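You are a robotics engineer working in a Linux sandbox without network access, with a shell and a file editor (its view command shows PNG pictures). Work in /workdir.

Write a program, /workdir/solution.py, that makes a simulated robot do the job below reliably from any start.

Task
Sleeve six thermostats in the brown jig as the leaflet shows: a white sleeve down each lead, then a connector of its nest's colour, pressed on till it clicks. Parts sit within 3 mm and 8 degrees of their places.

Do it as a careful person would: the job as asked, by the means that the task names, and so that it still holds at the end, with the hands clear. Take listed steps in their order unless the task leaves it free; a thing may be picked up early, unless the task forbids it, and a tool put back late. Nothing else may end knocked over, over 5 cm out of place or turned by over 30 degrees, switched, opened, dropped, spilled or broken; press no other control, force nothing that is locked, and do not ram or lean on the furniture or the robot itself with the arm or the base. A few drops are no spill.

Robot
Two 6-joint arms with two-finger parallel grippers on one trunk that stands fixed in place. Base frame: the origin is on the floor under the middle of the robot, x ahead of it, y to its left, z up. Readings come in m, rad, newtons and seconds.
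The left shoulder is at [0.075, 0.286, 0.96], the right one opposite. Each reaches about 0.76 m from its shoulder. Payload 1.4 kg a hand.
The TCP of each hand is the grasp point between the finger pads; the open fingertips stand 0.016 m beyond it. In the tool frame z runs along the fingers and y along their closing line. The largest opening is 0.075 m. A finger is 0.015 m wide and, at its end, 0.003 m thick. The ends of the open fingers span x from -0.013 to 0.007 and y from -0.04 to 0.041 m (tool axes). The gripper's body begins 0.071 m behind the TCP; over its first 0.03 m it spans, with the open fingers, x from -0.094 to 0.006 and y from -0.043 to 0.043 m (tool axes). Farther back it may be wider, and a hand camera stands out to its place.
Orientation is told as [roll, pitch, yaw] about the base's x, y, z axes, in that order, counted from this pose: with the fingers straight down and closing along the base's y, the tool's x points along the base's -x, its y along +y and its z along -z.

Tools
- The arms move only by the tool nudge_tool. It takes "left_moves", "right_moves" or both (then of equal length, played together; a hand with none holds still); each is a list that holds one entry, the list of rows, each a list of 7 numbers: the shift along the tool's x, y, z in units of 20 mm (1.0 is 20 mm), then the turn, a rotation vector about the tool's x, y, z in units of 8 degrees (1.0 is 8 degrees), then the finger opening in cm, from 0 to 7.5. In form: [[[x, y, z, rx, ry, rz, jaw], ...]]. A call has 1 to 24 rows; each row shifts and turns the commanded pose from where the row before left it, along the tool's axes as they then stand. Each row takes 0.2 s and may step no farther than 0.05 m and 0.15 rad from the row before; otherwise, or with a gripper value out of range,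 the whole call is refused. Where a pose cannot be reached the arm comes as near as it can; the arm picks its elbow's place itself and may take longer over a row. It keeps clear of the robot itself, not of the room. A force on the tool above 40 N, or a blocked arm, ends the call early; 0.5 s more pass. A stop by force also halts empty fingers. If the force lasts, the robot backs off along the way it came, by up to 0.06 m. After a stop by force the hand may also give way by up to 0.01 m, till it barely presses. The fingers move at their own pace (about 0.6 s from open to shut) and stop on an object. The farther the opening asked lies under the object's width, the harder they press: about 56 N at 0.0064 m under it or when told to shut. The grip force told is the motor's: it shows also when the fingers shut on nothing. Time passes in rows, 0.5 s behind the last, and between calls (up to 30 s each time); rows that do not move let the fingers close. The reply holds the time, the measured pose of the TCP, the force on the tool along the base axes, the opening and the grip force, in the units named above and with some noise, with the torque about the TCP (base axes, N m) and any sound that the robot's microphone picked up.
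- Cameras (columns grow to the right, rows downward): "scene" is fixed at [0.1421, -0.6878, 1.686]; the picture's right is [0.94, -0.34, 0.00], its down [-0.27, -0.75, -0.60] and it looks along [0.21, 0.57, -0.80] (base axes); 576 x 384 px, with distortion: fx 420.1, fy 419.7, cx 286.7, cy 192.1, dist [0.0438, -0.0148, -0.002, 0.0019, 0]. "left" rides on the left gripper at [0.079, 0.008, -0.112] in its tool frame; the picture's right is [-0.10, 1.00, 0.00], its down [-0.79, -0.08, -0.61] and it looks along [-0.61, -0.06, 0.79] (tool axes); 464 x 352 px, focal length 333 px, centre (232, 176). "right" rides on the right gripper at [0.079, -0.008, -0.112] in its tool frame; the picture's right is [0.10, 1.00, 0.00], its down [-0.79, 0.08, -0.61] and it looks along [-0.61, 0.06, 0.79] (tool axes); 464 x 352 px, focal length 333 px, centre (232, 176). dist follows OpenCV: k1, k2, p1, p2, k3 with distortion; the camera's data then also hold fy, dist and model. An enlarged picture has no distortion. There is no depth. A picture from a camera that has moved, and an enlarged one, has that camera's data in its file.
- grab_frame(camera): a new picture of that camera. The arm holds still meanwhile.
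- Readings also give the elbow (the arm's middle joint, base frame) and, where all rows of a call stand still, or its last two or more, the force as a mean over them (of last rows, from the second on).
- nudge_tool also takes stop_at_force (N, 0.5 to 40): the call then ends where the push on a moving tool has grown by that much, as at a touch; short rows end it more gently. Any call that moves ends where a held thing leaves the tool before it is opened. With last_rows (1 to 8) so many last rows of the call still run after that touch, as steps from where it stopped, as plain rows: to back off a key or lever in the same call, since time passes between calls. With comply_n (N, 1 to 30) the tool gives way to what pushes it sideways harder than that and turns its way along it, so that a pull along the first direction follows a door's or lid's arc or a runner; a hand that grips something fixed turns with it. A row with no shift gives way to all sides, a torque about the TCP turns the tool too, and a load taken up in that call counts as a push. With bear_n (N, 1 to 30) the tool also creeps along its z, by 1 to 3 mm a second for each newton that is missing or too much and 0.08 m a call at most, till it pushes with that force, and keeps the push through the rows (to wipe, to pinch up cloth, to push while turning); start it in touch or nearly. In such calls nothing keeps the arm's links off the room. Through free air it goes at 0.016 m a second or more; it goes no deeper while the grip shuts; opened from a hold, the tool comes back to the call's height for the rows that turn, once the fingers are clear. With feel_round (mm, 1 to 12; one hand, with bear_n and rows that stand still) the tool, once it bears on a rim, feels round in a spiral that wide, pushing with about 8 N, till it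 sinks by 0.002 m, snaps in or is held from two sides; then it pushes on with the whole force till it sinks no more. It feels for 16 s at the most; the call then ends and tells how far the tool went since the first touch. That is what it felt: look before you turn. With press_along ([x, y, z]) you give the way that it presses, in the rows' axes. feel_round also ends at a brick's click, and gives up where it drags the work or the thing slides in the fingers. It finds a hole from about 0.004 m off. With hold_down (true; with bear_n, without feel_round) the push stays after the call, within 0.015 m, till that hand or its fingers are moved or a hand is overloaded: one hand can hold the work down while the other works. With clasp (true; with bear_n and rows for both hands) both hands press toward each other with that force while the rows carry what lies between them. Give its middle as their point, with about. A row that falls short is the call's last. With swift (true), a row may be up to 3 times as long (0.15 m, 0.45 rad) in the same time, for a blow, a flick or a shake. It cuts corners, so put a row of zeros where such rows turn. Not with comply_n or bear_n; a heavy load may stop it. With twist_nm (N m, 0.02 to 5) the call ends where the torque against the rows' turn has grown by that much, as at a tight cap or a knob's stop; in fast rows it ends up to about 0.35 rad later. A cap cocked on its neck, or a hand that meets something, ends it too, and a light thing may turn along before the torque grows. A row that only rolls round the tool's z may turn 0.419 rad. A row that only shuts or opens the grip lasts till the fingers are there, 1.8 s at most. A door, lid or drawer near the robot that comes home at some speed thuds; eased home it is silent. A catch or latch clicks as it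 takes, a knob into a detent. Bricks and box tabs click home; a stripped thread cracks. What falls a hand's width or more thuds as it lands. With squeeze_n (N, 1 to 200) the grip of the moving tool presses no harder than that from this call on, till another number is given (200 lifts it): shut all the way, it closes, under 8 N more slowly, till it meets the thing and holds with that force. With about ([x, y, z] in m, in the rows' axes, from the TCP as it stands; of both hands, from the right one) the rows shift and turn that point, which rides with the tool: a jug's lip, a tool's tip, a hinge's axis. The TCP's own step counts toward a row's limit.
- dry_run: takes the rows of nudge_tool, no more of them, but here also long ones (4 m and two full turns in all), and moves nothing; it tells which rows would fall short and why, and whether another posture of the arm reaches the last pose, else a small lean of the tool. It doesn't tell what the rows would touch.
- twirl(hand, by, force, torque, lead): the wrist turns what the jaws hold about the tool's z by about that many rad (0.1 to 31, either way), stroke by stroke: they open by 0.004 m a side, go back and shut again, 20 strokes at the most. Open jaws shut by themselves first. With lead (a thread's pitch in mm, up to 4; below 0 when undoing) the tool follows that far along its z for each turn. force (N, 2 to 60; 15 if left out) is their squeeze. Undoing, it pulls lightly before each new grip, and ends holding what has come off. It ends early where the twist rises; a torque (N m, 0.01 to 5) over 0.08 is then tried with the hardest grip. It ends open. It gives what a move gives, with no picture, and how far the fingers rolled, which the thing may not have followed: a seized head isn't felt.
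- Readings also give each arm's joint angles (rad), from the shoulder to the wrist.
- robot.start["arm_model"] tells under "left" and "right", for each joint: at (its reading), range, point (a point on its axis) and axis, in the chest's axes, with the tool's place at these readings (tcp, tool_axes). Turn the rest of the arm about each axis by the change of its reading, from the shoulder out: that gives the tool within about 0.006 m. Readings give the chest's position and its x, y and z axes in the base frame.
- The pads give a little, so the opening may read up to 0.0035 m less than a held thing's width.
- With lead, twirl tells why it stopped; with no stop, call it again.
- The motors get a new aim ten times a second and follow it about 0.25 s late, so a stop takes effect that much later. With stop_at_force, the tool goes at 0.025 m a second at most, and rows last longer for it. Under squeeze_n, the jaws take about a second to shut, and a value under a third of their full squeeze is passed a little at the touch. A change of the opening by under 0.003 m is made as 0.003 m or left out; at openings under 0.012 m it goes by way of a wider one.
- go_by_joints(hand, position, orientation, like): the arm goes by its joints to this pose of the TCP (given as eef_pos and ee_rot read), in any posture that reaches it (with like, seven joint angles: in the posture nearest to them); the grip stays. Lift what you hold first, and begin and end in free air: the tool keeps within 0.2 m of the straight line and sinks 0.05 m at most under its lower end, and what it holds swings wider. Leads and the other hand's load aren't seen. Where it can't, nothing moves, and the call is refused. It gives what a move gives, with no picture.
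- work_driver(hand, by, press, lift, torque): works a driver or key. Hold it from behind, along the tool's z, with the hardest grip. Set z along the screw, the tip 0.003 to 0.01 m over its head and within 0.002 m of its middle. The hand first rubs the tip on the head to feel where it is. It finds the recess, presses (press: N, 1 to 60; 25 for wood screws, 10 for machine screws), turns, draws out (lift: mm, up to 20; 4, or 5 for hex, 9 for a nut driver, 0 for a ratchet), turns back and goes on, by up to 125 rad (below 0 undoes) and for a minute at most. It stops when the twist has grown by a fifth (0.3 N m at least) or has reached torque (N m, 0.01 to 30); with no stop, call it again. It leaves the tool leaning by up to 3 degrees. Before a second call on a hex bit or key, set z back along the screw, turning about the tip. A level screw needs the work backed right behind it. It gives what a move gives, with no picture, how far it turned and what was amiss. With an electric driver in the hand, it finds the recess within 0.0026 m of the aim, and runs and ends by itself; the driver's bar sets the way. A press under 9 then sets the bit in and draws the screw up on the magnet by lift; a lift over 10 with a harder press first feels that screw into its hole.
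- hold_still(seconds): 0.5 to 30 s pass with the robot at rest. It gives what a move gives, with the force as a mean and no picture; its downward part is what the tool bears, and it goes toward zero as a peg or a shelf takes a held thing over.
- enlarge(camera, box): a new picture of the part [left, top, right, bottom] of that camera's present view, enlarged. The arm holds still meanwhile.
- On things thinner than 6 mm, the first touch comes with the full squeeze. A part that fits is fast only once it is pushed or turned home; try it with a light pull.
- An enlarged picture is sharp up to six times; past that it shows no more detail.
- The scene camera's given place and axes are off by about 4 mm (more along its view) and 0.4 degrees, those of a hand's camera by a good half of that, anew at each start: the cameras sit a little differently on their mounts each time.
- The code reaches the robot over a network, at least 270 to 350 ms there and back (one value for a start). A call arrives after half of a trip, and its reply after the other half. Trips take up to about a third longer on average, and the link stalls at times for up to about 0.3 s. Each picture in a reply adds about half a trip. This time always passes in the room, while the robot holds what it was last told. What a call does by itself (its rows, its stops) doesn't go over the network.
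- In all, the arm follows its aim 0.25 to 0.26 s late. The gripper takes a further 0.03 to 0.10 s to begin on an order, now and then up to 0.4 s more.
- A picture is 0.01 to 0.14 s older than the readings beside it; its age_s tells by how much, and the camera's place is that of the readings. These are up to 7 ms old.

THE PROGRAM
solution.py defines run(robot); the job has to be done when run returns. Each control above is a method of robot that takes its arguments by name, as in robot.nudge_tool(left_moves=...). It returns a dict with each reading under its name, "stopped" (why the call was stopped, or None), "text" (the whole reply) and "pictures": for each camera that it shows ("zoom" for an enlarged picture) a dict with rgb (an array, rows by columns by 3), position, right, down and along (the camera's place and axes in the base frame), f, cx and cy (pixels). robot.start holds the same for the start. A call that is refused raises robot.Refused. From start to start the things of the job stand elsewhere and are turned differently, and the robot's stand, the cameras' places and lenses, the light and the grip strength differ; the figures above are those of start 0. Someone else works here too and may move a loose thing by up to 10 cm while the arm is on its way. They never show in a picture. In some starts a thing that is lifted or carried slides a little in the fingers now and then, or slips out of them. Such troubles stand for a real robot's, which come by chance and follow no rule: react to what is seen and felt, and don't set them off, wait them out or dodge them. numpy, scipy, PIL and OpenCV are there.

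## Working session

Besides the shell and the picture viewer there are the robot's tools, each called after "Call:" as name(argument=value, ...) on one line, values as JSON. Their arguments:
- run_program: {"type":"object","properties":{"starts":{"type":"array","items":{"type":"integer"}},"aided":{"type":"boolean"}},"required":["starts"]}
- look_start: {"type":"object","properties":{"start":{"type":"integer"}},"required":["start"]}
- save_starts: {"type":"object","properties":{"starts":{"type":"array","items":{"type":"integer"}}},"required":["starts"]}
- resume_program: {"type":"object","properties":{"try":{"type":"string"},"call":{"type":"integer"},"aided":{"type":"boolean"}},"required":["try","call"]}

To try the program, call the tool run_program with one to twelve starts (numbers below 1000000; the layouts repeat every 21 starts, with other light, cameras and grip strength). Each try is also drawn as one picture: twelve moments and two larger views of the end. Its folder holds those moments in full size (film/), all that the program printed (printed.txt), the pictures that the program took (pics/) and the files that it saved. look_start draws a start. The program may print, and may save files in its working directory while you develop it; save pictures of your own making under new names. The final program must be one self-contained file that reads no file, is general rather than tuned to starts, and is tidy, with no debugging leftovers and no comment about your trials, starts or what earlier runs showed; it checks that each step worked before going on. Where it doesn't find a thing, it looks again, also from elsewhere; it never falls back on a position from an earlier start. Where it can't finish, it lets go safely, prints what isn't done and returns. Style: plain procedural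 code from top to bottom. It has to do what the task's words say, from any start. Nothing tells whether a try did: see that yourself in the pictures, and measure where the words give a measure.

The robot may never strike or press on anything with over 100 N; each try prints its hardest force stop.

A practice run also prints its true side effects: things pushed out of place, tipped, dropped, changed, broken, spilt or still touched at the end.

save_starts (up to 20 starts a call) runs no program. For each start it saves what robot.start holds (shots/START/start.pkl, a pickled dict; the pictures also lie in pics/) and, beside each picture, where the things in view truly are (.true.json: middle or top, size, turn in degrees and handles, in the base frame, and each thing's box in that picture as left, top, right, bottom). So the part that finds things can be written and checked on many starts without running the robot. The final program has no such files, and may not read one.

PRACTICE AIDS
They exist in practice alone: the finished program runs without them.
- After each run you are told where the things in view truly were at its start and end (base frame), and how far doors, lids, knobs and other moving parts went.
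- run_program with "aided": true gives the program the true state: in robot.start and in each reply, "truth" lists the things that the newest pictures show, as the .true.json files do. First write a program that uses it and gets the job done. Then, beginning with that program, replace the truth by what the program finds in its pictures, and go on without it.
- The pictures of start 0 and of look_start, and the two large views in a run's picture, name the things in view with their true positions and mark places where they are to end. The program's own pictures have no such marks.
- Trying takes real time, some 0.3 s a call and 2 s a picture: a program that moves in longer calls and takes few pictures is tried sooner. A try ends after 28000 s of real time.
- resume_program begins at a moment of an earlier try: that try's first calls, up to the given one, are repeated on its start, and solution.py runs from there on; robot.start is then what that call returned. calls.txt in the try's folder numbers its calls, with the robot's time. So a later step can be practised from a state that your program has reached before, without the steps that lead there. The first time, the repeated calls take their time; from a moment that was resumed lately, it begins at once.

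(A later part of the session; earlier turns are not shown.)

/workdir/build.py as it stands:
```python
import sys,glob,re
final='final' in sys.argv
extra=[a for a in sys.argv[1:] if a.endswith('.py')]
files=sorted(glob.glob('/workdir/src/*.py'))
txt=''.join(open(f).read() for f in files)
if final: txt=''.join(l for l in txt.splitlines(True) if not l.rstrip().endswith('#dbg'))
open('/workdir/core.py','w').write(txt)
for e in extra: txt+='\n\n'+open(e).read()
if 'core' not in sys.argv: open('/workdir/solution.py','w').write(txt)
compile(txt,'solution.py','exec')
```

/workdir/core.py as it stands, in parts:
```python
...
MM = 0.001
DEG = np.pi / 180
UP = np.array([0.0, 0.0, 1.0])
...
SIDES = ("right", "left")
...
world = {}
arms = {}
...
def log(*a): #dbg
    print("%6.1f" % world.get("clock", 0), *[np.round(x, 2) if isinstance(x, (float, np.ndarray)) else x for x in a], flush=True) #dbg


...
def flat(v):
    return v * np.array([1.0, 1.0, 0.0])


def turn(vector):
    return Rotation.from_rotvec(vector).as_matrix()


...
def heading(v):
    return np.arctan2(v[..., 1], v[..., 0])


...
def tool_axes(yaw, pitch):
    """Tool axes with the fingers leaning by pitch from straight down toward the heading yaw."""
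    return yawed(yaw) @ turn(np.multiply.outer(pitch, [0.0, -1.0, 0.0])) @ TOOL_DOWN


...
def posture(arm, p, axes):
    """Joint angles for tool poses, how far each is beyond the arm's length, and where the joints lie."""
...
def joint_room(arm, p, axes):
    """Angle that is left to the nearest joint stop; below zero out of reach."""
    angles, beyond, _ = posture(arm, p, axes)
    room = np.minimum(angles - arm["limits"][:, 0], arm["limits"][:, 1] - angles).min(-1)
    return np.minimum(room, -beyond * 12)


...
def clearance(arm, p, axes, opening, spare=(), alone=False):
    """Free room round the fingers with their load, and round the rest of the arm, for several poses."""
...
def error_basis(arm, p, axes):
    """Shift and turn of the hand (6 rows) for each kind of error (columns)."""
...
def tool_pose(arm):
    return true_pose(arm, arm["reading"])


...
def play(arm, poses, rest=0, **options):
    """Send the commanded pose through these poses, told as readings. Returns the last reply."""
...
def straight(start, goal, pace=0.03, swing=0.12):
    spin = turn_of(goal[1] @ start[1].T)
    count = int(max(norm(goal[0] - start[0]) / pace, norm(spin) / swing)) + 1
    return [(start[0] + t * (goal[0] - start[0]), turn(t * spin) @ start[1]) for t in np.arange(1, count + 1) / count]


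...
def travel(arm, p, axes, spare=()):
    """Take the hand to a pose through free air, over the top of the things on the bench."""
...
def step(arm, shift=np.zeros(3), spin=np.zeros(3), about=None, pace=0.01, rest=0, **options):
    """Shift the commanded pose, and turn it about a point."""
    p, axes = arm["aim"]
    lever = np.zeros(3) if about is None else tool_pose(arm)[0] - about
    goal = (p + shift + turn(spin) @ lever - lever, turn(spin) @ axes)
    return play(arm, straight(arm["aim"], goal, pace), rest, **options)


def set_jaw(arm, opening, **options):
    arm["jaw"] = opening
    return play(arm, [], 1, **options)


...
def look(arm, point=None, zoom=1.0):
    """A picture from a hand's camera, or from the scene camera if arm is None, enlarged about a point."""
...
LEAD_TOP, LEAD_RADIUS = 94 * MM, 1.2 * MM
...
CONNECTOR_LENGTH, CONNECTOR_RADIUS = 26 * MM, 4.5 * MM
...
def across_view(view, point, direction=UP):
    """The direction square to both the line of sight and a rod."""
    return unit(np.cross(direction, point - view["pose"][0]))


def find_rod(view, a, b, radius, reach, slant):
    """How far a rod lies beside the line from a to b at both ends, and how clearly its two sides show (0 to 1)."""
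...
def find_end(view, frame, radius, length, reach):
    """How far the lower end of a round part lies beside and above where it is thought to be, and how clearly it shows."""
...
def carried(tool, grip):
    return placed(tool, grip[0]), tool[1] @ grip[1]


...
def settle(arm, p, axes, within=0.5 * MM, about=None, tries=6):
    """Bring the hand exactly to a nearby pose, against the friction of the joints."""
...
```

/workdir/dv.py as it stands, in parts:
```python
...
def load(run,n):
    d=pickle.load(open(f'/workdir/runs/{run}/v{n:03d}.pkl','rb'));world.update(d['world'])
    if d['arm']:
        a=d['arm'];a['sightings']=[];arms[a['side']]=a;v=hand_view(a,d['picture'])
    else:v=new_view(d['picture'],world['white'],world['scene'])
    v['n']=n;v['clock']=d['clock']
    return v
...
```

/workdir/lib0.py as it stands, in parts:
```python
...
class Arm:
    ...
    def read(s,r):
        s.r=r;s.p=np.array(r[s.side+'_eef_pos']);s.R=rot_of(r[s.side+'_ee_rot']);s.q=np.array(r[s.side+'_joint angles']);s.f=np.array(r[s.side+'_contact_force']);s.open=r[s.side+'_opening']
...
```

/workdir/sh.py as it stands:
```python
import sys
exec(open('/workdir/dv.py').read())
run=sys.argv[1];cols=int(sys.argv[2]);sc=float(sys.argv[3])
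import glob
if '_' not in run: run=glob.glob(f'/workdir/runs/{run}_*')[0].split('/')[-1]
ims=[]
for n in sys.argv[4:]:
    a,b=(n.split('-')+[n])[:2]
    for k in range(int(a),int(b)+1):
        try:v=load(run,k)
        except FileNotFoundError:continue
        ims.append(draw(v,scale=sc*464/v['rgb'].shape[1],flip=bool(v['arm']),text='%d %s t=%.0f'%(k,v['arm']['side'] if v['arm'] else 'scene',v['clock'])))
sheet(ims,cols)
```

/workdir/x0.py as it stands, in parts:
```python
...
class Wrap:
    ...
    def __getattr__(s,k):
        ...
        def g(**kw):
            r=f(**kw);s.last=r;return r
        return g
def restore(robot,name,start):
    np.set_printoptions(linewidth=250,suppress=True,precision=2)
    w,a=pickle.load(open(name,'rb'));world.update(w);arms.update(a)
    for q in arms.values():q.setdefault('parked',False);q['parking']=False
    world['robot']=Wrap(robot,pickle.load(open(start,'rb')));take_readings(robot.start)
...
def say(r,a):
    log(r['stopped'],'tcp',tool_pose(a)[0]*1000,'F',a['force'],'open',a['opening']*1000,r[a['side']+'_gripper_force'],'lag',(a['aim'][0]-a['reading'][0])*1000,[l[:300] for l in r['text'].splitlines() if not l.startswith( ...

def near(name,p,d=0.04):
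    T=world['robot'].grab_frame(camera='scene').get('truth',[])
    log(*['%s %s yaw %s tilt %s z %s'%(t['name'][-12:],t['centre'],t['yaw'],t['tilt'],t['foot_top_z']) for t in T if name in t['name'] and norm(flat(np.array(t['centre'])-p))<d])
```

Call:
resume_program(try="runs/019_start5", call=160, aided=true)

```text
start 5: the program ran to its end; ended at 290 s after 42 calls; force stops 0; side effects: none; picture: runs/020_start5/film.png
truly, at the start (base frame, m): stiff-lead thermostat middle [0.478, 0.196, 0.787], turned 160.0 degrees; short sleeve middle [0.537, -0.313, 0.777], turned -90.0 degrees; stiff-lead thermostat middle [0.632, 0.037, 0.787], turned 178.0 degrees; short sleeve middle [0.537, -0.355, 0.777], turned -90.0 degrees; stiff-lead thermostat middle [0.585, 0.182, 0.787], turned 124.0 degrees; short sleeve middle [0.537, -0.397, 0.777], turned -90.0 degrees; stiff-lead thermostat middle [0.432, -0.044, 0.787], turned -168.0 degrees; short sleeve middle [0.581, -0.313, 0.777], turned -90.0 degrees; stiff-lead thermostat middle [0.692, 0.234, 0.787], turned -1.0 degrees; short sleeve middle [0.581, -0.355, 0.777], turned -90.0 degrees; stiff-lead thermostat middle [0.402, 0.019, 0.787], turned -120.0 degrees; short sleeve middle [0.581, -0.397, 0.777], turned -90.0 degrees; red connector middle [0.486, -0.074, 0.753], turned -153.0 degrees; blue connector middle [0.369, -0.328, 0.745], turned 162.0 degrees; yellow connector middle [0.508, -0.117, 0.759], turned 48.0 degrees; blue connector middle [0.503, -0.274, 0.745], turned 178.0 degrees
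truly, at the end (base frame, m): stiff-lead thermostat middle [0.478, 0.196, 0.787], turned 160.0 degrees; short sleeve middle [0.537, -0.313, 0.777], turned -90.0 degrees; stiff-lead thermostat middle [0.632, 0.037, 0.787], turned 178.0 degrees; short sleeve middle [0.537, -0.355, 0.777], turned -90.0 degrees; stiff-lead thermostat middle [0.585, 0.182, 0.787], turned 124.0 degrees; short sleeve middle [0.486, 0.021, 0.791], turned -82.0 degrees; stiff-lead thermostat middle [0.432, -0.044, 0.787], turned -168.0 degrees; short sleeve middle [0.581, -0.313, 0.777], turned -90.0 degrees; stiff-lead thermostat middle [0.692, 0.234, 0.787], turned -1.0 degrees; short sleeve middle [0.581, -0.355, 0.777], turned -90.0 degrees; stiff-lead thermostat middle [0.485, 0.021, 0.796], turned -90.0 degrees; short sleeve middle [0.581, -0.397, 0.777], turned -90.0 degrees; red connector middle [0.486, -0.074, 0.753], turned -153.0 degrees; blue connector middle [0.369, -0.328, 0.745], turned 162.0 degrees; yellow connector middle [0.508, -0.117, 0.759], turned 48.0 degrees; red connector middle [0.485, 0.02, 0.845], turned 176.0 degrees
7 17.3] lag [-23.17 -15.37 -48.96] [-9.04 10.    2.83] 0.71
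 263.4 [  2.84   1.23 -13.72] [-0.85 -0.52] F [-1.5 -1.9 18.7] lag [-25.54 -16.45 -51.76] [-9.34 10.72  3.22] 0.71
 264.9 [  1.99   0.44 -14.89] [-0.96 -0.42] F [-1.7 -2.4 20.1] lag [-26.96 -16.71 -54.38] [-9.61 11.54  3.43] 0.71
 264.9 ed connector [0.49, 0.021, 0.85] yaw 178.0 tilt 3 z [0.836, 0.864]
 266.8 [  2.61   1.4  -15.08] [-0.97 -0.52] F [-1.6 -2.  21.3] lag [-29.08 -17.99 -57.97] [-9.99 12.35  3.77] 0.72
 268.3 [  2.74   1.45 -16.03] [-0.75 -0.54] F [-0.5 -2.8 22.4] lag [-31.34 -19.2  -60.86] [-10.36  12.93   4.1 ] 0.72
 269.7 [  2.02   0.59 -17.11] [-0.79 -0.91] F [-1.1 -2.6 22. ] lag [-32.9  -19.35 -63.6 ] [-11.11  13.59   4.37] 0.72
 271.2 [  1.93   0.5  -20.73] [-0.33 -0.24] F [-1.5 -3.2 23.3] lag [-34.49 -19.92 -63.92] [-11.07  13.85   4.72] 0.72
 271.2 ed connector [0.492, 0.021, 0.85] yaw 177.0 tilt 2 z [0.836, 0.863]
 273.1 [  1.45   0.33 -21.74] [-0.64 -0.5 ] F [-1.1 -2.3 26.4] lag [-35.53 -20.1  -66.75] [-11.49  14.45   4.99] 0.72
 274.6 [  1.16   0.44 -26.63] [-0.32 -0.04] F [-0.6 -1.9 24.4] lag [-36.45 -20.55 -65.81] [-11.37  14.69   5.07] 0.72
 276.0 [  1.6    0.32 -27.23] [-0.69 -0.22] F [-2.9 -4.2 28.2] lag [-37.7  -20.84 -69.04] [-11.55  15.33   5.39] 0.72
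 277.4 [  2.91   1.1  -27.63] [-1.02 -0.62] F [-2.9 -4.4 28.6] lag [-40.24 -21.67 -72.4 ] [-12.08  16.23   5.79] 0.73
 277.4 ed connector [0.493, 0.021, 0.845] yaw 176.0 tilt 3 z [0.831, 0.858]
 277.4 short sleeve [0.49, 0.021, 0.791] yaw -82.0 tilt 5 z [0.758, 0.824] d thermostat [0.489, 0.021, 0.796] yaw -90.0 tilt 5 z [0.748, 0.844] ed connector [0.493, 0.021, 0.845] yaw 176.0 tilt 3 z [0.831, 0.858]
 284.0 None tcp [471.76  24.2  849.94] F [-1.  -1.1  6.4] open 7.9 58.3 lag [ -4.5  -0.4 -14.2] []
 284.0 short sleeve [0.489, 0.021, 0.791] yaw -82.0 tilt 5 z [0.758, 0.824] d thermostat [0.489, 0.021, 0.796] yaw -90.0 tilt 5 z [0.749, 0.844] ed connector [0.493, 0.02, 0.845] yaw 177.0 tilt 3 z [0.831, 0.858]
 285.8 None tcp [469.1   23.31 840.11] F [0.4 1.6 0.1] open 19.9 0.0 lag [-1.8  0.5 -4.4] []
 285.8 short sleeve [0.486, 0.021, 0.791] yaw -82.0 tilt 0 z [0.758, 0.824] d thermostat [0.485, 0.021, 0.796] yaw -90.0 tilt 0 z [0.749, 0.843] ed connector [0.485, 0.02, 0.845] yaw 176.0 tilt 3 z [0.831, 0.858]
 288.1 short sleeve [0.486, 0.021, 0.791] yaw -82.0 tilt 0 z [0.758, 0.824] d thermostat [0.485, 0.021, 0.796] yaw -90.0 tilt 0 z [0.749, 0.843] ed connector [0.485, 0.02, 0.845] yaw 176.0 tilt 3 z [0.831, 0.858]
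```

```bash
cd /workdir && head -32 runs/020_start5/printed.txt | cut -c1-200; python3 sh.py 020 4 0.8 42-45; cat runs/020_start5/calls.txt | tail -45 | head -5; ls runs/020_start5 runs/020_start5/pics | head -30
```

```text
 241.7 [ 2.13  1.18 -3.05] [-0.97 -0.78] F [-0.9 -2.2  1.6] lag [-2.23 -2.27 -9.09] [-1.81  1.4   0.05] 0.7
 243.1 [ 1.62  0.96 -4.17] [-0.91 -0.56] F [-0.2 -0.2  4.6] lag [ -3.37  -3.01 -11.77] [-2.2   2.11  0.25] 0.71
 244.6 [ 1.7  1.5 -4.9] [-0.79 -0.53] F [-1.5 -2.6  6.3] lag [ -5.17  -3.61 -14.86] [-2.62  2.72  0.25] 0.71
 246.0 [ 1.57  1.21 -5.73] [-0.68 -0.42] F [-0.8 -1.3  7. ] lag [ -6.27  -4.71 -17.88] [-2.92  3.24  0.3 ] 0.71
 246.0 ed connector [0.487, 0.02, 0.852] yaw -178.0 tilt 2 z [0.839, 0.866]
 248.0 [ 1.82  1.42 -6.42] [-0.69 -0.72] F [-0.7 -0.6  8.4] lag [ -7.69  -5.88 -21.03] [-3.55  3.8   0.52] 0.71
 249.4 [ 2.55  1.46 -7.33] [-0.58 -0.76] F [-1.8 -2.1  7.1] lag [ -9.53  -7.55 -23.97] [-4.15  4.25  0.93] 0.71
 250.9 [ 2.04  1.57 -8.06] [-0.82 -0.89] F [-1.2 -2.5  9.4] lag [-11.05  -8.75 -27.03] [-4.88  4.97  1.11] 0.71
 252.3 [ 2.22  0.59 -8.51] [-1.   -0.88] F [-0.2 -0.6  9. ] lag [-12.76  -9.01 -30.34] [-5.56  5.82  1.39] 0.71
 252.3 ed connector [0.487, 0.02, 0.851] yaw -180.0 tilt 3 z [0.837, 0.864]
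 254.3 [ 1.6   1.22 -9.54] [-0.94 -0.69] F [-1.2 -1.9 12.1] lag [-13.87  -9.99 -33.11] [-6.06  6.57  1.41] 0.71
 255.7 [  1.69   1.13 -10.3 ] [-0.66 -0.75] F [ 0.6 -0.9 11.8] lag [-15.34 -10.69 -36.2 ] [-6.63  7.06  1.79] 0.71
 257.2 [  2.63   1.39 -10.78] [-0.71 -0.6 ] F [-2.1 -2.3 13.9] lag [-17.48 -12.   -39.55] [-7.06  7.66  1.93] 0.71
 258.6 [  2.37   1.42 -11.38] [-1.03 -0.98] F [-1.6 -0.4 15.5] lag [-19.24 -13.08 -42.69] [-7.89  8.56  2.27] 0.71
 258.6 ed connector [0.489, 0.02, 0.85] yaw 179.0 tilt 3 z [0.837, 0.864]
 260.5 [  2.83   1.78 -11.52] [-0.9  -0.73] F [-0.7 -2.5 14.6] lag [-21.58 -14.57 -46.36] [-8.39  9.29  2.46] 0.71
 262.0 [  2.13   1.14 -12.72] [-0.86 -0.84] F [-1.8 -0.7 17.3] lag [-23.17 -15.37 -48.96] [-9.04 10.    2.83] 0.71
 263.4 [  2.84   1.23 -13.72] [-0.85 -0.52] F [-1.5 -1.9 18.7] lag [-25.54 -16.45 -51.76] [-9.34 10.72  3.22] 0.71
 264.9 [  1.99   0.44 -14.89] [-0.96 -0.42] F [-1.7 -2.4 20.1] lag [-26.96 -16.71 -54.38] [-9.61 11.54  3.43] 0.71
 264.9 ed connector [0.49, 0.021, 0.85] yaw 178.0 tilt 3 z [0.836, 0.864]
 266.8 [  2.61   1.4  -15.08] [-0.97 -0.52] F [-1.6 -2.  21.3] lag [-29.08 -17.99 -57.97] [-9.99 12.35  3.77] 0.72
 268.3 [  2.74   1.45 -16.03] [-0.75 -0.54] F [-0.5 -2.8 22.4] lag [-31.34 -19.2  -60.86] [-10.36  12.93   4.1 ] 0.72
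 269.7 [  2.02   0.59 -17.11] [-0.79 -0.91] F [-1.1 -2.6 22. ] lag [-32.9  -19.35 -63.6 ] [-11.11  13.59   4.37] 0.72
 271.2 [  1.93   0.5  -20.73] [-0.33 -0.24] F [-1.5 -3.2 23.3] lag [-34.49 -19.92 -63.92] [-11.07  13.85   4.72] 0.72
 271.2 ed connector [0.492, 0.021, 0.85] yaw 177.0 tilt 2 z [0.836, 0.863]
 273.1 [  1.45   0.33 -21.74] [-0.64 -0.5 ] F [-1.1 -2.3 26.4] lag [-35.53 -20.1  -66.75] [-11.49  14.45   4.99] 0.72
 274.6 [  1.16   0.44 -26.63] [-0.32 -0.04] F [-0.6 -1.9 24.4] lag [-36.45 -20.55 -65.81] [-11.37  14.69   5.07] 0.72
 276.0 [  1.6    0.32 -27.23] [-0.69 -0.22] F [-2.9 -4.2 28.2] lag [-37.7  -20.84 -69.04] [-11.55  15.33   5.39] 0.72
 277.4 [  2.91   1.1  -27.63] [-1.02 -0.62] F [-2.9 -4.4 28.6] lag [-40.24 -21.67 -72.4 ] [-12.08  16.23   5.79] 0.73
 277.4 ed connector [0.493, 0.021, 0.845] yaw 176.0 tilt 3 z [0.831, 0.858]
 277.4 short sleeve [0.49, 0.021, 0.791] yaw -82.0 tilt 5 z [0.758, 0.824] d thermostat [0.489, 0.021, 0.796] yaw -90.0 tilt 5 z [0.748, 0.844] ed connector [0.493, 0.021, 0.845] yaw 176.0 tilt 3 z [0
 284.0 None tcp [471.76  24.2  849.94] F [-1.  -1.1  6.4] open 7.9 58.3 lag [ -4.5  -0.4 -14.2] []
158 238.2 s enlarge
159 238.7 s grab_frame
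160 240.2 s hold_still
161 241.7 s nudge_tool
162 243.1 s nudge_tool
runs/020_start5:
calls.txt
film
film.png
pics
printed.txt
solution.py
state.pkl
v042.pkl
v043.pkl
v044.pkl
v045.pkl

runs/020_start5/pics:
200_scene.json
200_scene.png
205_scene.json
205_scene.png
210_scene.json
210_scene.png
215_scene.json
215_scene.png
220_scene.json
220_scene.png
225_scene.json
225_scene.png
226_zoom.json
226_zoom.png
227_zoom.json
227_zoom.png
```

View /workdir/pics/a.png

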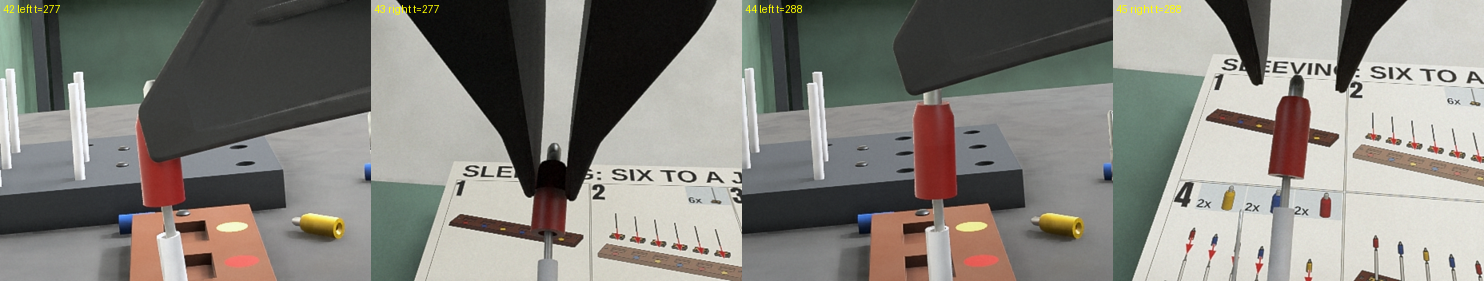

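```bash
cd /workdir && cat > a6.py <<'E'
exec(open('/workdir/dv.py').read())
w,a=pickle.load(open('runs/020_start5/state.pkl','rb'));world.update(w);arms.update(a)
b=arms['right'];c=world['parts'][16]
foot=carried(tool_pose(b),c['grip'])[0]
T=tool_pose(b)
J=error_basis(b,*T)[:,:6]
F=np.array([0,0,-28.]);W=np.r_[F,np.cross(foot-T[0],F)]
tau=J.T@W
dq=posture(b,*b['aim'])[0]-posture(b,*b['reading'])[0]
print('q',posture(b,*b['reading'])[0]/DEG,'\ntau',tau,'\ndq',dq/DEG,'\nK',tau/dq)
F=np.array([2.9,4.4,-28.6]);tau=J.T@np.r_[F,np.cross(foot-T[0],F)];print(tau,tau/dq)
print(b['errors'][:10]/DEG,arms['left']['errors'][:10]/DEG,b['limits']/DEG)
for i in range(6):print(i,(J[:3,i]+np.cross(J[3:,i],foot-T[0]))*tau[i]*1000,J[3:,i]*tau[i]/DEG)
E
python3 a6.py; python3 - <<'E'
import pickle
d=pickle.load(open('/workdir/runs/009_start5/start.pkl','rb'));print(d.keys());print(d['text'][:1500])
E
```

```text
q [ 51.38  44.75  97.01 -26.62 -53.94  21.12] 
tau [ 0.   13.84  8.73  4.42  1.66 -0.06] 
dq [ 0.2   2.28  0.74 17.71  7.52  1.5 ] 
K [  0.   347.2  674.06  14.29  12.65  -2.34]
[ 0.93 13.38  7.16  3.8   2.41  0.22] [271.75 335.6  552.51  12.3   18.33   8.31]
[-0.01  0.51 -0.76 -1.04 -0.04  0.92 -0.38  0.5   2.23  1.84] [-0.74  0.13  0.32  0.59  2.06  1.96  0.1   0.41  0.52  0.65] [[-148.    173.  ]
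 [ -88.01  117.99]
 [ -11.75  161.25]
 [ -74.24  101.76]
 [ -88.     88.  ]
 [-118.    118.  ]]
0 [-300.86  396.9     0.  ] [ 0.    0.   53.56]
1 [-1183.43 -1529.41 -6614.94] [-606.31  469.15    0.  ]
2 [-1468.83 -1898.24 -2232.55] [-324.36  250.99    0.  ]
3 [-315.27 -407.44 -600.11] [-172.29  133.31    0.  ]
4 [ -56.17  425.47 -142.81] [ 36.07  46.61 124.68]
5 [ 1.32 12.95  0.47] [12.02 -1.11 -3.06]
dict_keys(['stopped', 'text', 'clock', 'left_eef_pos', 'left_ee_rot', 'left_contact_force', 'left_torque', 'left_opening', 'left_gripper_force', 'left_joint angles', 'left_elbow', 'right_eef_pos', 'right_ee_rot', 'right_contact_force', 'right_torque', 'right_opening', 'right_gripper_force', 'right_joint angles', 'right_elbow', 'chest position', 'chest axes', 'truth', 'pictures', 'arm_model'])
clock: 0.0
left_eef_pos: [0.3033, 0.1391, 1.0108]
left_ee_rot: [-0.007, -0.002, -0.004]
left_contact_force: [0.0, -0.1, 1.0]
left_torque: [-0.05, -0.04, -0.01]
left_opening: 0.0749
left_gripper_force: 0.0
left_joint angles: [0.508, 0.223, 0.0, 1.454, 1.459, 1.566, 0.504]
left_elbow: [0.1281, 0.2619, 1.2168]
right_eef_pos: [0.273, -0.4494, 0.9895]
right_ee_rot: [-0.011, 0.0, -0.005]
right_contact_force: [0.2, -0.5, 0.7]
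right_torque: [0.01, -0.01, 0.01]
right_opening: 0.0749
right_gripper_force: 0.0
right_joint angles: [-0.522, 0.093, 0.0, 1.693, 1.353, 1.58, -0.517]
right_elbow: [0.098, -0.322, 1.223]
chest position: [-0.0001, -0.0001, 0.9599]
chest axes: [[1.0, 0.0004, 0.0], [-0.0004, 1.0, 0.0], [0.0, 0.0, 1.0]]
```

```bash
cd /workdir && cat > e3.py <<'E'
STIFF=np.array([350,350,350,13,13,13.]);FLEX=np.array([1.2,1.2,1.2,5,5,5])*1e-3
def give(arm,point,comp):
    T=tool_pose(arm);J=error_basis(arm,*T)[:,:6]
    J[:3]+=np.cross(J[3:].T,point-T[0]).T
    return J@(comp*(J[:3].T@-UP))
def run(robot):
    restore(robot,'/workdir/runs/019_start5/state.pkl','/workdir/runs/009_start5/start.pkl')
    t=world['parts'][5];s=world['parts'][8];c=world['parts'][16]
    tip=t['frame'][0]+LEAD_TOP*UP
    b=arms['right'];a=arms['left']
    keys=set(robot.start);F=3
    v=look(a,tip,4);_,lead,_=find_rod(v,tip-17*MM*UP,tip-5*MM*UP,LEAD_RADIUS,5*MM,0.3*MM);side=across_view(v,tip);lead=-3.27*MM
    err=np.zeros(3)
    for k in range(10):
        foot=carried(tool_pose(b),c['grip'])
        g=give(b,foot[0],1/STIFF+FLEX)*3.5;F+=3.5
        h=give(b,foot[0],FLEX)*(F-3.5)
        true=(foot[0]-h[:3]+err,turn(-h[3:])@foot[1])
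        r=step(b,g[:3]+0.7*flat(tip-true[0]),g[3:]+0.7*np.cross(true[1][:,2],UP),foot[0],pace=0.003,rest=2);foot=carried(tool_pose(b),c['grip'])
        h=give(b,foot[0],FLEX)*F
        true=(foot[0]-h[:3],turn(-h[3:])@foot[1])
        v=look(a,tip,4);v['pose']=(v['pose'][0]-lead*side,v['pose'][1])
        be,ab,q=find_end(v,(true[0],np.eye(3)),CONNECTOR_RADIUS,5*MM,(4*MM,8*MM))
        err=be*side
        log(F,'read',(foot[0]-tip)/MM,foot[1][:2,2]/DEG,'model',(true[0]-tip)/MM,'seen',be/MM,ab/MM,'F',b['force'],'dq',(posture(b,*b['aim'])[0]-posture(b,*b['reading'])[0])/DEG)
        near('conn',tip)
        odd=[l[:200] for l in r['text'].splitlines() if not l.startswith(('left_','right_','chest','truth','clock'))]
        if odd or set(r)-keys:log(odd,set(r)-keys)
        if r['stopped'] or b['force'][2]>33:break
    look(a,tip,4);look(b,tip,2);near('',tip)
E
python3 build.py x0.py e3.py
```

```text
(no output)
```

Call:
resume_program(try="runs/019_start5", call=160, aided=true)

```text
start 5: the program ran to its end; ended at 271 s after 28 calls; force stops 0; side effects: sl tip4 is still touched; picture: runs/021_start5/film.png
truly, at the start (base frame, m): stiff-lead thermostat middle [0.478, 0.196, 0.787], turned 160.0 degrees; short sleeve middle [0.537, -0.313, 0.777], turned -90.0 degrees; stiff-lead thermostat middle [0.632, 0.037, 0.787], turned 178.0 degrees; short sleeve middle [0.537, -0.355, 0.777], turned -90.0 degrees; stiff-lead thermostat middle [0.585, 0.182, 0.787], turned 124.0 degrees; short sleeve middle [0.537, -0.397, 0.777], turned -90.0 degrees; stiff-lead thermostat middle [0.432, -0.044, 0.787], turned -168.0 degrees; short sleeve middle [0.581, -0.313, 0.777], turned -90.0 degrees; stiff-lead thermostat middle [0.692, 0.234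, 0.787], turned -1.0 degrees; short sleeve middle [0.581, -0.355, 0.777], turned -90.0 degrees; stiff-lead thermostat middle [0.402, 0.019, 0.787], turned -120.0 degrees; short sleeve middle [0.581, -0.397, 0.777], turned -90.0 degrees; red connector middle [0.486, -0.074, 0.753], turned -153.0 degrees; blue connector middle [0.369, -0.328, 0.745], turned 162.0 degrees; yellow connector middle [0.508, -0.117, 0.759], turned 48.0 degrees; blue connector middle [0.503, -0.274, 0.745], turned 178.0 degrees
truly, at the end (base frame, m): stiff-lead thermostat middle [0.478, 0.196, 0.787], turned 160.0 degrees; short sleeve middle [0.537, -0.313, 0.777], turned -90.0 degrees; stiff-lead thermostat middle [0.632, 0.037, 0.787], turned 178.0 degrees; short sleeve middle [0.537, -0.355, 0.777], turned -90.0 degrees; stiff-lead thermostat middle [0.585, 0.182, 0.787], turned 124.0 degrees; short sleeve middle [0.492, 0.021, 0.796], turned -81.0 degrees; stiff-lead thermostat middle [0.432, -0.044, 0.787], turned -168.0 degrees; short sleeve middle [0.581, -0.313, 0.777], turned -90.0 degrees; stiff-lead thermostat middle [0.692, 0.234, 0.787], turned -1.0 degrees; short sleeve middle [0.581, -0.355, 0.777], turned -90.0 degrees; stiff-lead thermostat middle [0.492, 0.02, 0.801], turned -90.0 degrees; short sleeve middle [0.581, -0.397, 0.777], turned -90.0 degrees; red connector middle [0.486, -0.074, 0.753], turned -153.0 degrees; blue connector middle [0.369, -0.328, 0.745], turned 162.0 degrees; yellow connector middle [0.508, -0.117, 0.759], turned 48.0 degrees; red connector middle [0.492, 0.02, 0.85], turned -177.0 degrees
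d [-0.9  -0.26 -8.29] [0.53 0.93] model [ 1.24  1.82 -2.45] seen 0.37 -3.64 F [-0.9 -1.1  8.7] dq [-0.    0.93  0.24  6.48  1.15 -0.04]
 246.7
 246.7 ["right joints allow a turn about the tool's z of: [1.745, -2.269]"] {"right joints allow a turn about the tool's z of"}
 250.2 13.5 read [ -2.12  -0.79 -11.08] [0.84 1.2 ] model [ 0.79  2.04 -3.23] seen 0.15 -3.48 F [ 0.1  0.3 13.3] dq [ 0.08  1.37  0.25  9.1   1.8  -0.08]
 250.2
 250.2 ["right joints allow a turn about the tool's z of: [1.745, -2.269]"] {"right joints allow a turn about the tool's z of"}
 253.9 17.0 read [ -1.17  -0.57 -13.42] [0.6  1.24] model [ 2.49  3.   -3.54] seen 0.07 -4.28 F [-1.1 -1.7 16.3] dq [ 0.    1.48  0.5  12.31  2.9  -0.11]
 253.9
 253.9 ["right joints allow a turn about the tool's z of: [1.745, -2.269]"] {"right joints allow a turn about the tool's z of"}
 257.4 20.5 read [ -2.86  -2.28 -18.45] [1.05 2.1 ] model [ 1.6   2.06 -6.7 ] seen 0.74 -4.41 F [-0.6  0.8 18.5] dq [ 0.03  1.83  0.14 15.41  3.69  0.2 ]
 257.4
 257.4 ["right joints allow a turn about the tool's z of: [1.745, -2.269]"] {"right joints allow a turn about the tool's z of"}
 260.8 24.0 read [ -4.1   -2.8  -25.58] [1.92 2.96] model [  1.25   2.35 -11.98] seen 1.84 -0.8 F [ 0.   2.2 20.8] dq [ 0.08  2.01  0.39 17.12  4.35  0.23]
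 260.8
 260.8 ["right joints allow a turn about the tool's z of: [1.745, -2.443]"] {"right joints allow a turn about the tool's z of"}
 264.3 27.5 read [ -4.33  -3.08 -28.64] [1.7  2.88] model [  1.81   2.86 -13.08] seen 1.64 0.42 F [-0.1  0.6 28. ] dq [ 0.03  2.36  0.69 19.44  5.36  0.34]
 264.3
 264.3 ["right joints allow a turn about the tool's z of: [1.745, -2.443]"] {"right joints allow a turn about the tool's z of"}
 267.8 STOPPED right stopped in row 8 (right hand): the arm was blocked; the commanded pose is now the measured one [-2.2 -2.4  5.9]
 267.8 31.0 read [ 6.77  2.84 -8.7 ] [-2.88 -1.68] model [13.09  9.27  9.96] seen 3.29 0.81 F [-2.2 -2.4  5.9] dq [0. 0. 0. 0. 0. 0.]
 267.8
 267.8 ["right joints allow a turn about the tool's z of: [1.745, -2.269]", 'stops so far: 1', 'stopped in row 8 (right hand): the arm was blocked; the commanded pose is now the measured one'] {'stops so far', 'stopped in row 8 (right hand)', "right joints allow a turn about the tool's z of"}
 267.8 short sleeve [0.492, 0.021, 0.796] yaw -81.0 tilt 1 z [0.763, 0.829] d thermostat [0.492, 0.02, 0.801] yaw -90.0 tilt 1 z [0.754, 0.848] ed connector [0.492, 0.02, 0.85] yaw -177.0 tilt 2 z [0.836, 0.863]
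```

```bash
cd /workdir; grep -v "joints allow" runs/021_start5/printed.txt | cut -c1-220; python3 sh.py 021 6 0.55 42-54
```

```text
 243.2 6.5 read [ 0.42  0.64 -5.11] [-0.11  0.21] model [ 1.79  1.98 -1.27] seen 0.6 -3.33 F [-0.2 -1.2  3.4] dq [ 0.    0.71 -0.05  3.97  0.43 -0.09]
 243.2
 246.7 10.0 read [-0.9  -0.26 -8.29] [0.53 0.93] model [ 1.24  1.82 -2.45] seen 0.37 -3.64 F [-0.9 -1.1  8.7] dq [-0.    0.93  0.24  6.48  1.15 -0.04]
 246.7
 250.2 13.5 read [ -2.12  -0.79 -11.08] [0.84 1.2 ] model [ 0.79  2.04 -3.23] seen 0.15 -3.48 F [ 0.1  0.3 13.3] dq [ 0.08  1.37  0.25  9.1   1.8  -0.08]
 250.2
 253.9 17.0 read [ -1.17  -0.57 -13.42] [0.6  1.24] model [ 2.49  3.   -3.54] seen 0.07 -4.28 F [-1.1 -1.7 16.3] dq [ 0.    1.48  0.5  12.31  2.9  -0.11]
 253.9
 257.4 20.5 read [ -2.86  -2.28 -18.45] [1.05 2.1 ] model [ 1.6   2.06 -6.7 ] seen 0.74 -4.41 F [-0.6  0.8 18.5] dq [ 0.03  1.83  0.14 15.41  3.69  0.2 ]
 257.4
 260.8 24.0 read [ -4.1   -2.8  -25.58] [1.92 2.96] model [  1.25   2.35 -11.98] seen 1.84 -0.8 F [ 0.   2.2 20.8] dq [ 0.08  2.01  0.39 17.12  4.35  0.23]
 260.8
 264.3 27.5 read [ -4.33  -3.08 -28.64] [1.7  2.88] model [  1.81   2.86 -13.08] seen 1.64 0.42 F [-0.1  0.6 28. ] dq [ 0.03  2.36  0.69 19.44  5.36  0.34]
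 264.3
 267.8 STOPPED right stopped in row 8 (right hand): the arm was blocked; the commanded pose is now the measured one [-2.2 -2.4  5.9]
 267.8 31.0 read [ 6.77  2.84 -8.7 ] [-2.88 -1.68] model [13.09  9.27  9.96] seen 3.29 0.81 F [-2.2 -2.4  5.9] dq [0. 0. 0. 0. 0. 0.]
 267.8
 267.8 short sleeve [0.492, 0.021, 0.796] yaw -81.0 tilt 1 z [0.763, 0.829] d thermostat [0.492, 0.02, 0.801] yaw -90.0 tilt 1 z [0.754, 0.848] ed connector [0.492, 0.02, 0.85] yaw -177.0 tilt 2 z [0.836, 0.863]
```

View /workdir/pics/a.png

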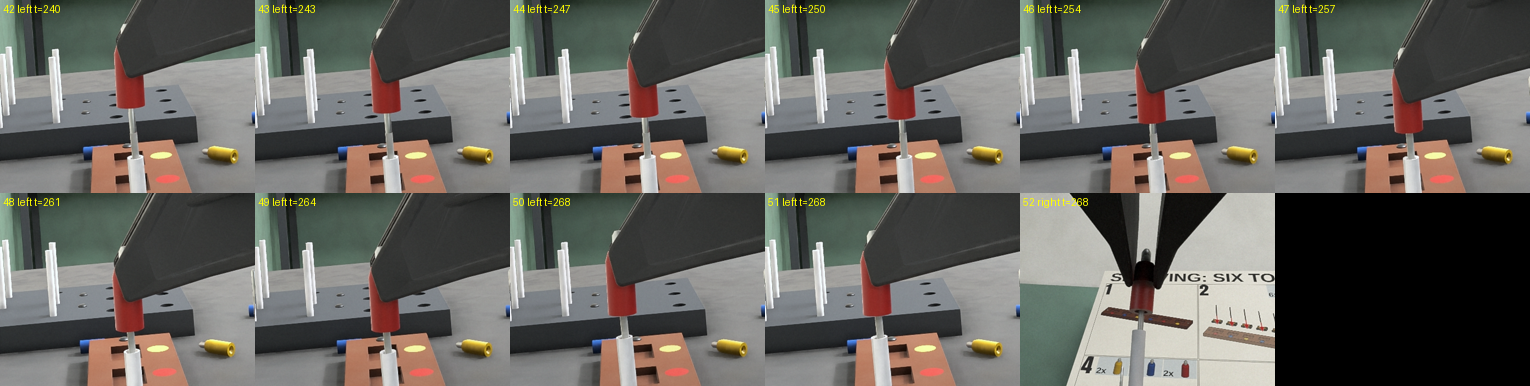

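```bash
cd /workdir && head -4 runs/021_start5/printed.txt | cut -c1-300; tail -3 runs/020_start5/calls.txt; python3 - <<'E'
p='/workdir/x0.py';s=open(p).read()
s=s.replace("r=f(**kw);s.last=r;return r","""r=f(**kw);s.last=r
            odd=[l[:200] for l in r['text'].splitlines() if not l.startswith(('left_','right_','chest','truth','clock','left j','right j'))]
            if odd:log('   TEXT',k,odd)
            return r""")
open(p,'w').write(s)
E
cat > e4.py <<'E'
def run(robot):
    restore(robot,'/workdir/runs/020_start5/state.pkl','/workdir/runs/009_start5/start.pkl')
    t=world['parts'][5];s=world['parts'][8];c=world['parts'][16]
    tip=t['frame'][0]+LEAD_TOP*UP
    b=arms['right'];a=arms['left'];b['load']=None;c['held']=False;c['frame']=(tip-0.012*UP,np.eye(3));b['jaw']=0.02
    T=world['robot'].grab_frame(camera='scene')['truth'];log([x for x in T if 'red conn' in x['name']])
    R=tool_axes(0.1,0.0);p=tip+(0.009+0.016)*UP
    travel(b,p+0.02*UP,R,[c,t,s]);settle(b,p,R);look(a,tip,4);look(b,tip,3)
    say(set_jaw(b,0),b)
    for k in range(12):
        r=step(b,-3.5*MM*UP+0.5*flat(p-tool_pose(b)[0])-0.5*MM*np.array([0.8,0.6,0]),rest=2);log(tool_pose(b)[0]*1000,b['force'],(b['aim'][0]-b['reading'][0])*1000)
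        if k%2:near('conn',tip)
        if r['stopped'] or b['force'][2]>36:break
    look(a,tip,4);near('',tip)
    if not r['stopped']:play(b,straight(b['aim'],b['reading'],0.008),1)
    near('',tip)
    step(b,0.14*UP,rest=1);near('',tip)
    set_jaw(b,0.05);world['robot'].hold_still(seconds=1)
E
python3 build.py x0.py e4.py
```

```text
 243.2 6.5 read [ 0.42  0.64 -5.11] [-0.11  0.21] model [ 1.79  1.98 -1.27] seen 0.6 -3.33 F [-0.2 -1.2  3.4] dq [ 0.    0.71 -0.05  3.97  0.43 -0.09]
 243.2
 243.2 ["right joints allow a turn about the tool's z of: [1.745, -2.269]"] {"right joints allow a turn about the tool's z of"}
 246.7 10.0 read [-0.9  -0.26 -8.29] [0.53 0.93] model [ 1.24  1.82 -2.45] seen 0.37 -3.64 F [-0.9 -1.1  8.7] dq [-0.    0.93  0.24  6.48  1.15 -0.04]
200 288.5 s enlarge
201 289.0 s enlarge
202 289.6 s grab_frame
```

View /workdir/runs/020_start5/film.png

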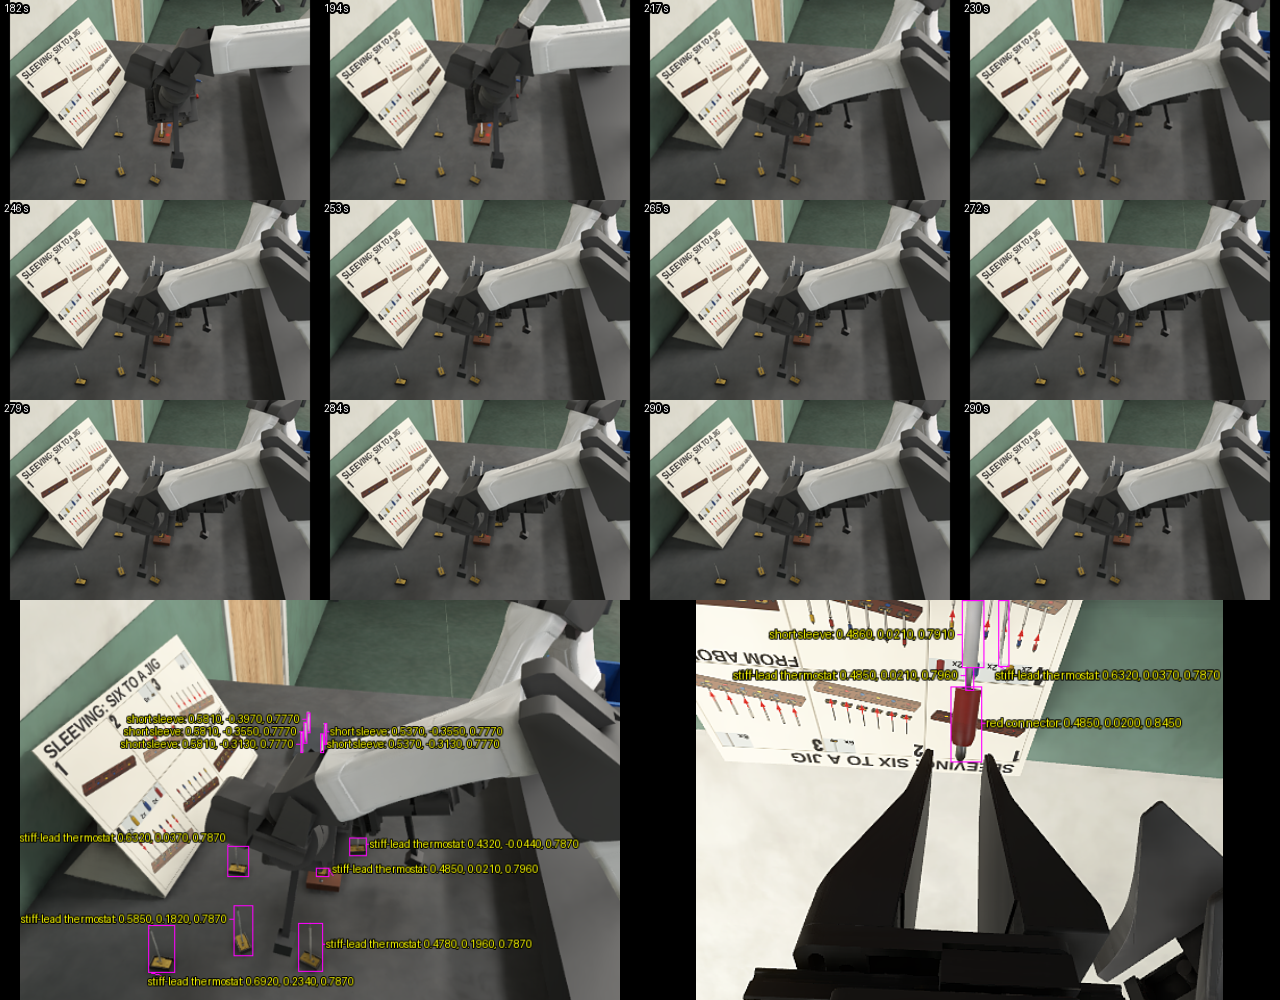

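Call:
resume_program(try="runs/020_start5", call=202, aided=true)

```text
start 5: the program crashed; ended at 297 s after 3 calls; force stops 0; side effects: none; picture: runs/022_start5/film.png
truly, at the start (base frame, m): stiff-lead thermostat middle [0.478, 0.196, 0.787], turned 160.0 degrees; short sleeve middle [0.537, -0.313, 0.777], turned -90.0 degrees; stiff-lead thermostat middle [0.632, 0.037, 0.787], turned 178.0 degrees; short sleeve middle [0.537, -0.355, 0.777], turned -90.0 degrees; stiff-lead thermostat middle [0.585, 0.182, 0.787], turned 124.0 degrees; short sleeve middle [0.537, -0.397, 0.777], turned -90.0 degrees; stiff-lead thermostat middle [0.432, -0.044, 0.787], turned -168.0 degrees; short sleeve middle [0.581, -0.313, 0.777], turned -90.0 degrees; stiff-lead thermostat middle [0.692, 0.234, 0.787], turned -1.0 degrees; short sleeve middle [0.581, -0.355, 0.777], turned -90.0 degrees; stiff-lead thermostat middle [0.402, 0.019, 0.787], turned -120.0 degrees; short sleeve middle [0.581, -0.397, 0.777], turned -90.0 degrees; red connector middle [0.486, -0.074, 0.753], turned -153.0 degrees; blue connector middle [0.369, -0.328, 0.745], turned 162.0 degrees; yellow connector middle [0.508, -0.117, 0.759], turned 48.0 degrees; blue connector middle [0.503, -0.274, 0.745], turned 178.0 degrees
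truly, at the end (base frame, m): stiff-lead thermostat middle [0.478, 0.196, 0.787], turned 160.0 degrees; short sleeve middle [0.537, -0.313, 0.777], turned -90.0 degrees; stiff-lead thermostat middle [0.632, 0.037, 0.787], turned 178.0 degrees; short sleeve middle [0.537, -0.355, 0.777], turned -90.0 degrees; stiff-lead thermostat middle [0.585, 0.182, 0.787], turned 124.0 degrees; short sleeve middle [0.486, 0.021, 0.791], turned -82.0 degrees; stiff-lead thermostat middle [0.432, -0.044, 0.787], turned -168.0 degrees; short sleeve middle [0.581, -0.313, 0.777], turned -90.0 degrees; stiff-lead thermostat middle [0.692, 0.234, 0.787], turned -1.0 degrees; short sleeve middle [0.581, -0.355, 0.777], turned -90.0 degrees; stiff-lead thermostat middle [0.485, 0.021, 0.796], turned -90.0 degrees; short sleeve middle [0.581, -0.397, 0.777], turned -90.0 degrees; red connector middle [0.486, -0.074, 0.753], turned -153.0 degrees; blue connector middle [0.369, -0.328, 0.745], turned 162.0 degrees; yellow connector middle [0.508, -0.117, 0.759], turned 48.0 degrees; blue connector middle [0.503, -0.274, 0.745], turned 178.0 degrees
 289.6    TEXT grab_frame ['taken']
 289.6 [{'name': 'red connector', 'centre': [0.486, -0.074, 0.753], 'size': [0.009, 0.009, 0.026], 'yaw': -153.0, 'tilt': 90, 'foot_top_z': [0.748, 0.759]}, {'name': 'red connector', 'centre': [0.485, 0.02, 0.845], 'size': [0.009, 0.009, 0.026], 'yaw': 176.0, 'tilt': 3, 'foot_top_z': [0.831, 0.858]}]
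Traceback (most recent call last):
  File "solution.py", line 1357, in run
    travel(b,p+0.02*UP,R,[c,t,s]);settle(b,p,R);look(a,tip,4);look(b,tip,3)
    ~~~~~~^^^^^^^^^^^^^^^^^^^^^^^
  File "solution.py", line 438, in travel
    raise Trouble("no free way for the %s arm" % arm["side"])
<run_path>.Trouble: no free way for the right arm
```

```bash
cd /workdir && cat > a6.py <<'E'
exec(open('/workdir/dv.py').read())
w,a=pickle.load(open('runs/020_start5/state.pkl','rb'));world.update(w);arms.update(a)
t=world['parts'][5];tip=t['frame'][0]+LEAD_TOP*UP
for s in SIDES:
  b=arms[s]
  for pitch in (0,10,20,30):
    R=tool_axes(heading(tip-b['base']),pitch*DEG);p=tip+0.025*UP
    print(s,pitch,joint_room(b,p,R),joint_room(b,p+0.04*UP,R),posture(b,p,R)[0]/DEG,clearance(b,p,R,0.02,alone=True))
E
python3 a6.py; sed -i 's/R=tool_axes(0.1,0.0);p=tip+(0.009+0.016)\*UP/R=tool_axes(0.9,0.25);p=tip+0.006*UP-0.013*R[:,2];b["aim"]=b["reading"];step(b,0.03*UP)/; s/travel(b,p+0.02\*UP,R,\[c,t,s\]);settle(b,p,R);look(a,tip,4);/travel(b,p+0.03*UP,R,[c,t,s]);settle(b,p,R);/; s/^    look(a,tip,4);near/    near/' e4.py; python3 build.py x0.py e4.py
```

```text
right 0 -0.6845699377994177 -0.8241638470857942 [ 37.26  75.     0.   105.     0.     0.01] (array([0.]), array([0.05]))
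right 10 -0.20795594380460591 -0.3612157341172926 [37.26 73.4   0.   96.6  -0.    0.01] (array([0.]), array([0.06]))
right 20 0.2910532711271261 0.12844138855455012 [37.26 55.15 35.27 69.58 -0.    0.01] (array([0.]), array([0.07]))
right 30 0.8013635522557689 0.6349661857821796 [37.27 43.35 58.95 47.7  -0.    0.01] (array([-0.]), array([0.07]))
left 0 -0.4067287078921853 -0.5520972012245531 [-33.52  74.35   0.   105.65   0.    -0.  ] (array([0.01]), array([0.06]))
left 10 0.06756948275303443 -0.09244555567451251 [-33.52  64.35  16.94  88.7    0.    -0.  ] (array([0.01]), array([0.07]))
left 20 0.5649492195066155 0.3946053048609177 [-33.52  47.41  49.33  63.26   0.    -0.  ] (array([0.01]), array([0.07]))
left 30 1.0124696954264156 0.872690862351654 [-33.52  37.71  68.54  43.75   0.    -0.  ] (array([0.01]), array([0.07]))
```

Call:
resume_program(try="runs/020_start5", call=202, aided=true)

```text
start 5: the program crashed; ended at 300 s after 5 calls; force stops 0; side effects: none; picture: runs/023_start5/film.png
truly, at the start (base frame, m): stiff-lead thermostat middle [0.478, 0.196, 0.787], turned 160.0 degrees; short sleeve middle [0.537, -0.313, 0.777], turned -90.0 degrees; stiff-lead thermostat middle [0.632, 0.037, 0.787], turned 178.0 degrees; short sleeve middle [0.537, -0.355, 0.777], turned -90.0 degrees; stiff-lead thermostat middle [0.585, 0.182, 0.787], turned 124.0 degrees; short sleeve middle [0.537, -0.397, 0.777], turned -90.0 degrees; stiff-lead thermostat middle [0.432, -0.044, 0.787], turned -168.0 degrees; short sleeve middle [0.581, -0.313, 0.777], turned -90.0 degrees; stiff-lead thermostat middle [0.692, 0.234, 0.787], turned -1.0 degrees; short sleeve middle [0.581, -0.355, 0.777], turned -90.0 degrees; stiff-lead thermostat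 middle [0.402, 0.019, 0.787], turned -120.0 degrees; short sleeve middle [0.581, -0.397, 0.777], turned -90.0 degrees; red connector middle [0.486, -0.074, 0.753], turned -153.0 degrees; blue connector middle [0.369, -0.328, 0.745], turned 162.0 degrees; yellow connector middle [0.508, -0.117, 0.759], turned 48.0 degrees; blue connector middle [0.503, -0.274, 0.745], turned 178.0 degrees
truly, at the end (base frame, m): stiff-lead thermostat middle [0.478, 0.196, 0.787], turned 160.0 degrees; short sleeve middle [0.537, -0.313, 0.777], turned -90.0 degrees; stiff-lead thermostat middle [0.632, 0.037, 0.787], turned 178.0 degrees; short sleeve middle [0.537, -0.355, 0.777], turned -90.0 degrees; stiff-lead thermostat middle [0.585, 0.182, 0.787], turned 124.0 degrees; short sleeve middle [0.486, 0.021, 0.791], turned -82.0 degrees; stiff-lead thermostat middle [0.432, -0.044, 0.787], turned -168.0 degrees; short sleeve middle [0.581, -0.313, 0.777], turned -90.0 degrees; stiff-lead thermostat middle [0.692, 0.234, 0.787], turned -1.0 degrees; short sleeve middle [0.581, -0.355, 0.777], turned -90.0 degrees; stiff-lead thermostat middle [0.485, 0.021, 0.796], turned -90.0 degrees; short sleeve middle [0.581, -0.397, 0.777], turned -90.0 degrees; red connector middle [0.486, -0.074, 0.753], turned -153.0 degrees; blue connector middle [0.369, -0.328, 0.745], turned 162.0 degrees; yellow connector middle [0.508, -0.117, 0.759], turned 48.0 degrees; red connector middle [0.485, 0.02, 0.845], turned 176.0 degrees
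 289.6    TEXT grab_frame ['taken']
 289.6 [{'name': 'red connector', 'centre': [0.486, -0.074, 0.753], 'size': [0.009, 0.009, 0.026], 'yaw': -153.0, 'tilt': 90, 'foot_top_z': [0.748, 0.759]}, {'name': 'red connector', 'centre': [0.485, 0.02, 0.845], 'size': [0.009, 0.009, 0.026], 'yaw': 176.0, 'tilt': 3, 'foot_top_z': [0.831, 0.858]}]
 297.4 off goal right [-0.73  0.03 -4.49] [-2.27  2.76  0.33]
 297.4    TEXT nudge_tool ["right hand out of reach, approached as far as the arm can: row 1 (row 1: the arm can't take that pose from this posture; short by 0.003 m and 0.052 rad)"]
 298.4 off goal right [ 0.87 -0.37 -2.49] [-1.96  2.51  0.21]
 298.4    TEXT nudge_tool ["right hand out of reach, approached as far as the arm can: row 1 (row 1: the arm can't take that pose from this posture; short by 0.003 m and 0.052 rad)"]
 299.5 off goal right [ 0.97 -0.37 -2.39] [-1.96  2.51  0.21]
Traceback (most recent call last):
  File "solution.py", line 1357, in run
    travel(b,p+0.03*UP,R,[c,t,s]);settle(b,p,R);look(b,tip,3)
    ~~~~~~^^^^^^^^^^^^^^^^^^^^^^^
  File "solution.py", line 453, in travel
    raise Trouble("the %s arm did not get to its goal" % arm["side"])
<run_path>.Trouble: the right arm did not get to its goal
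```

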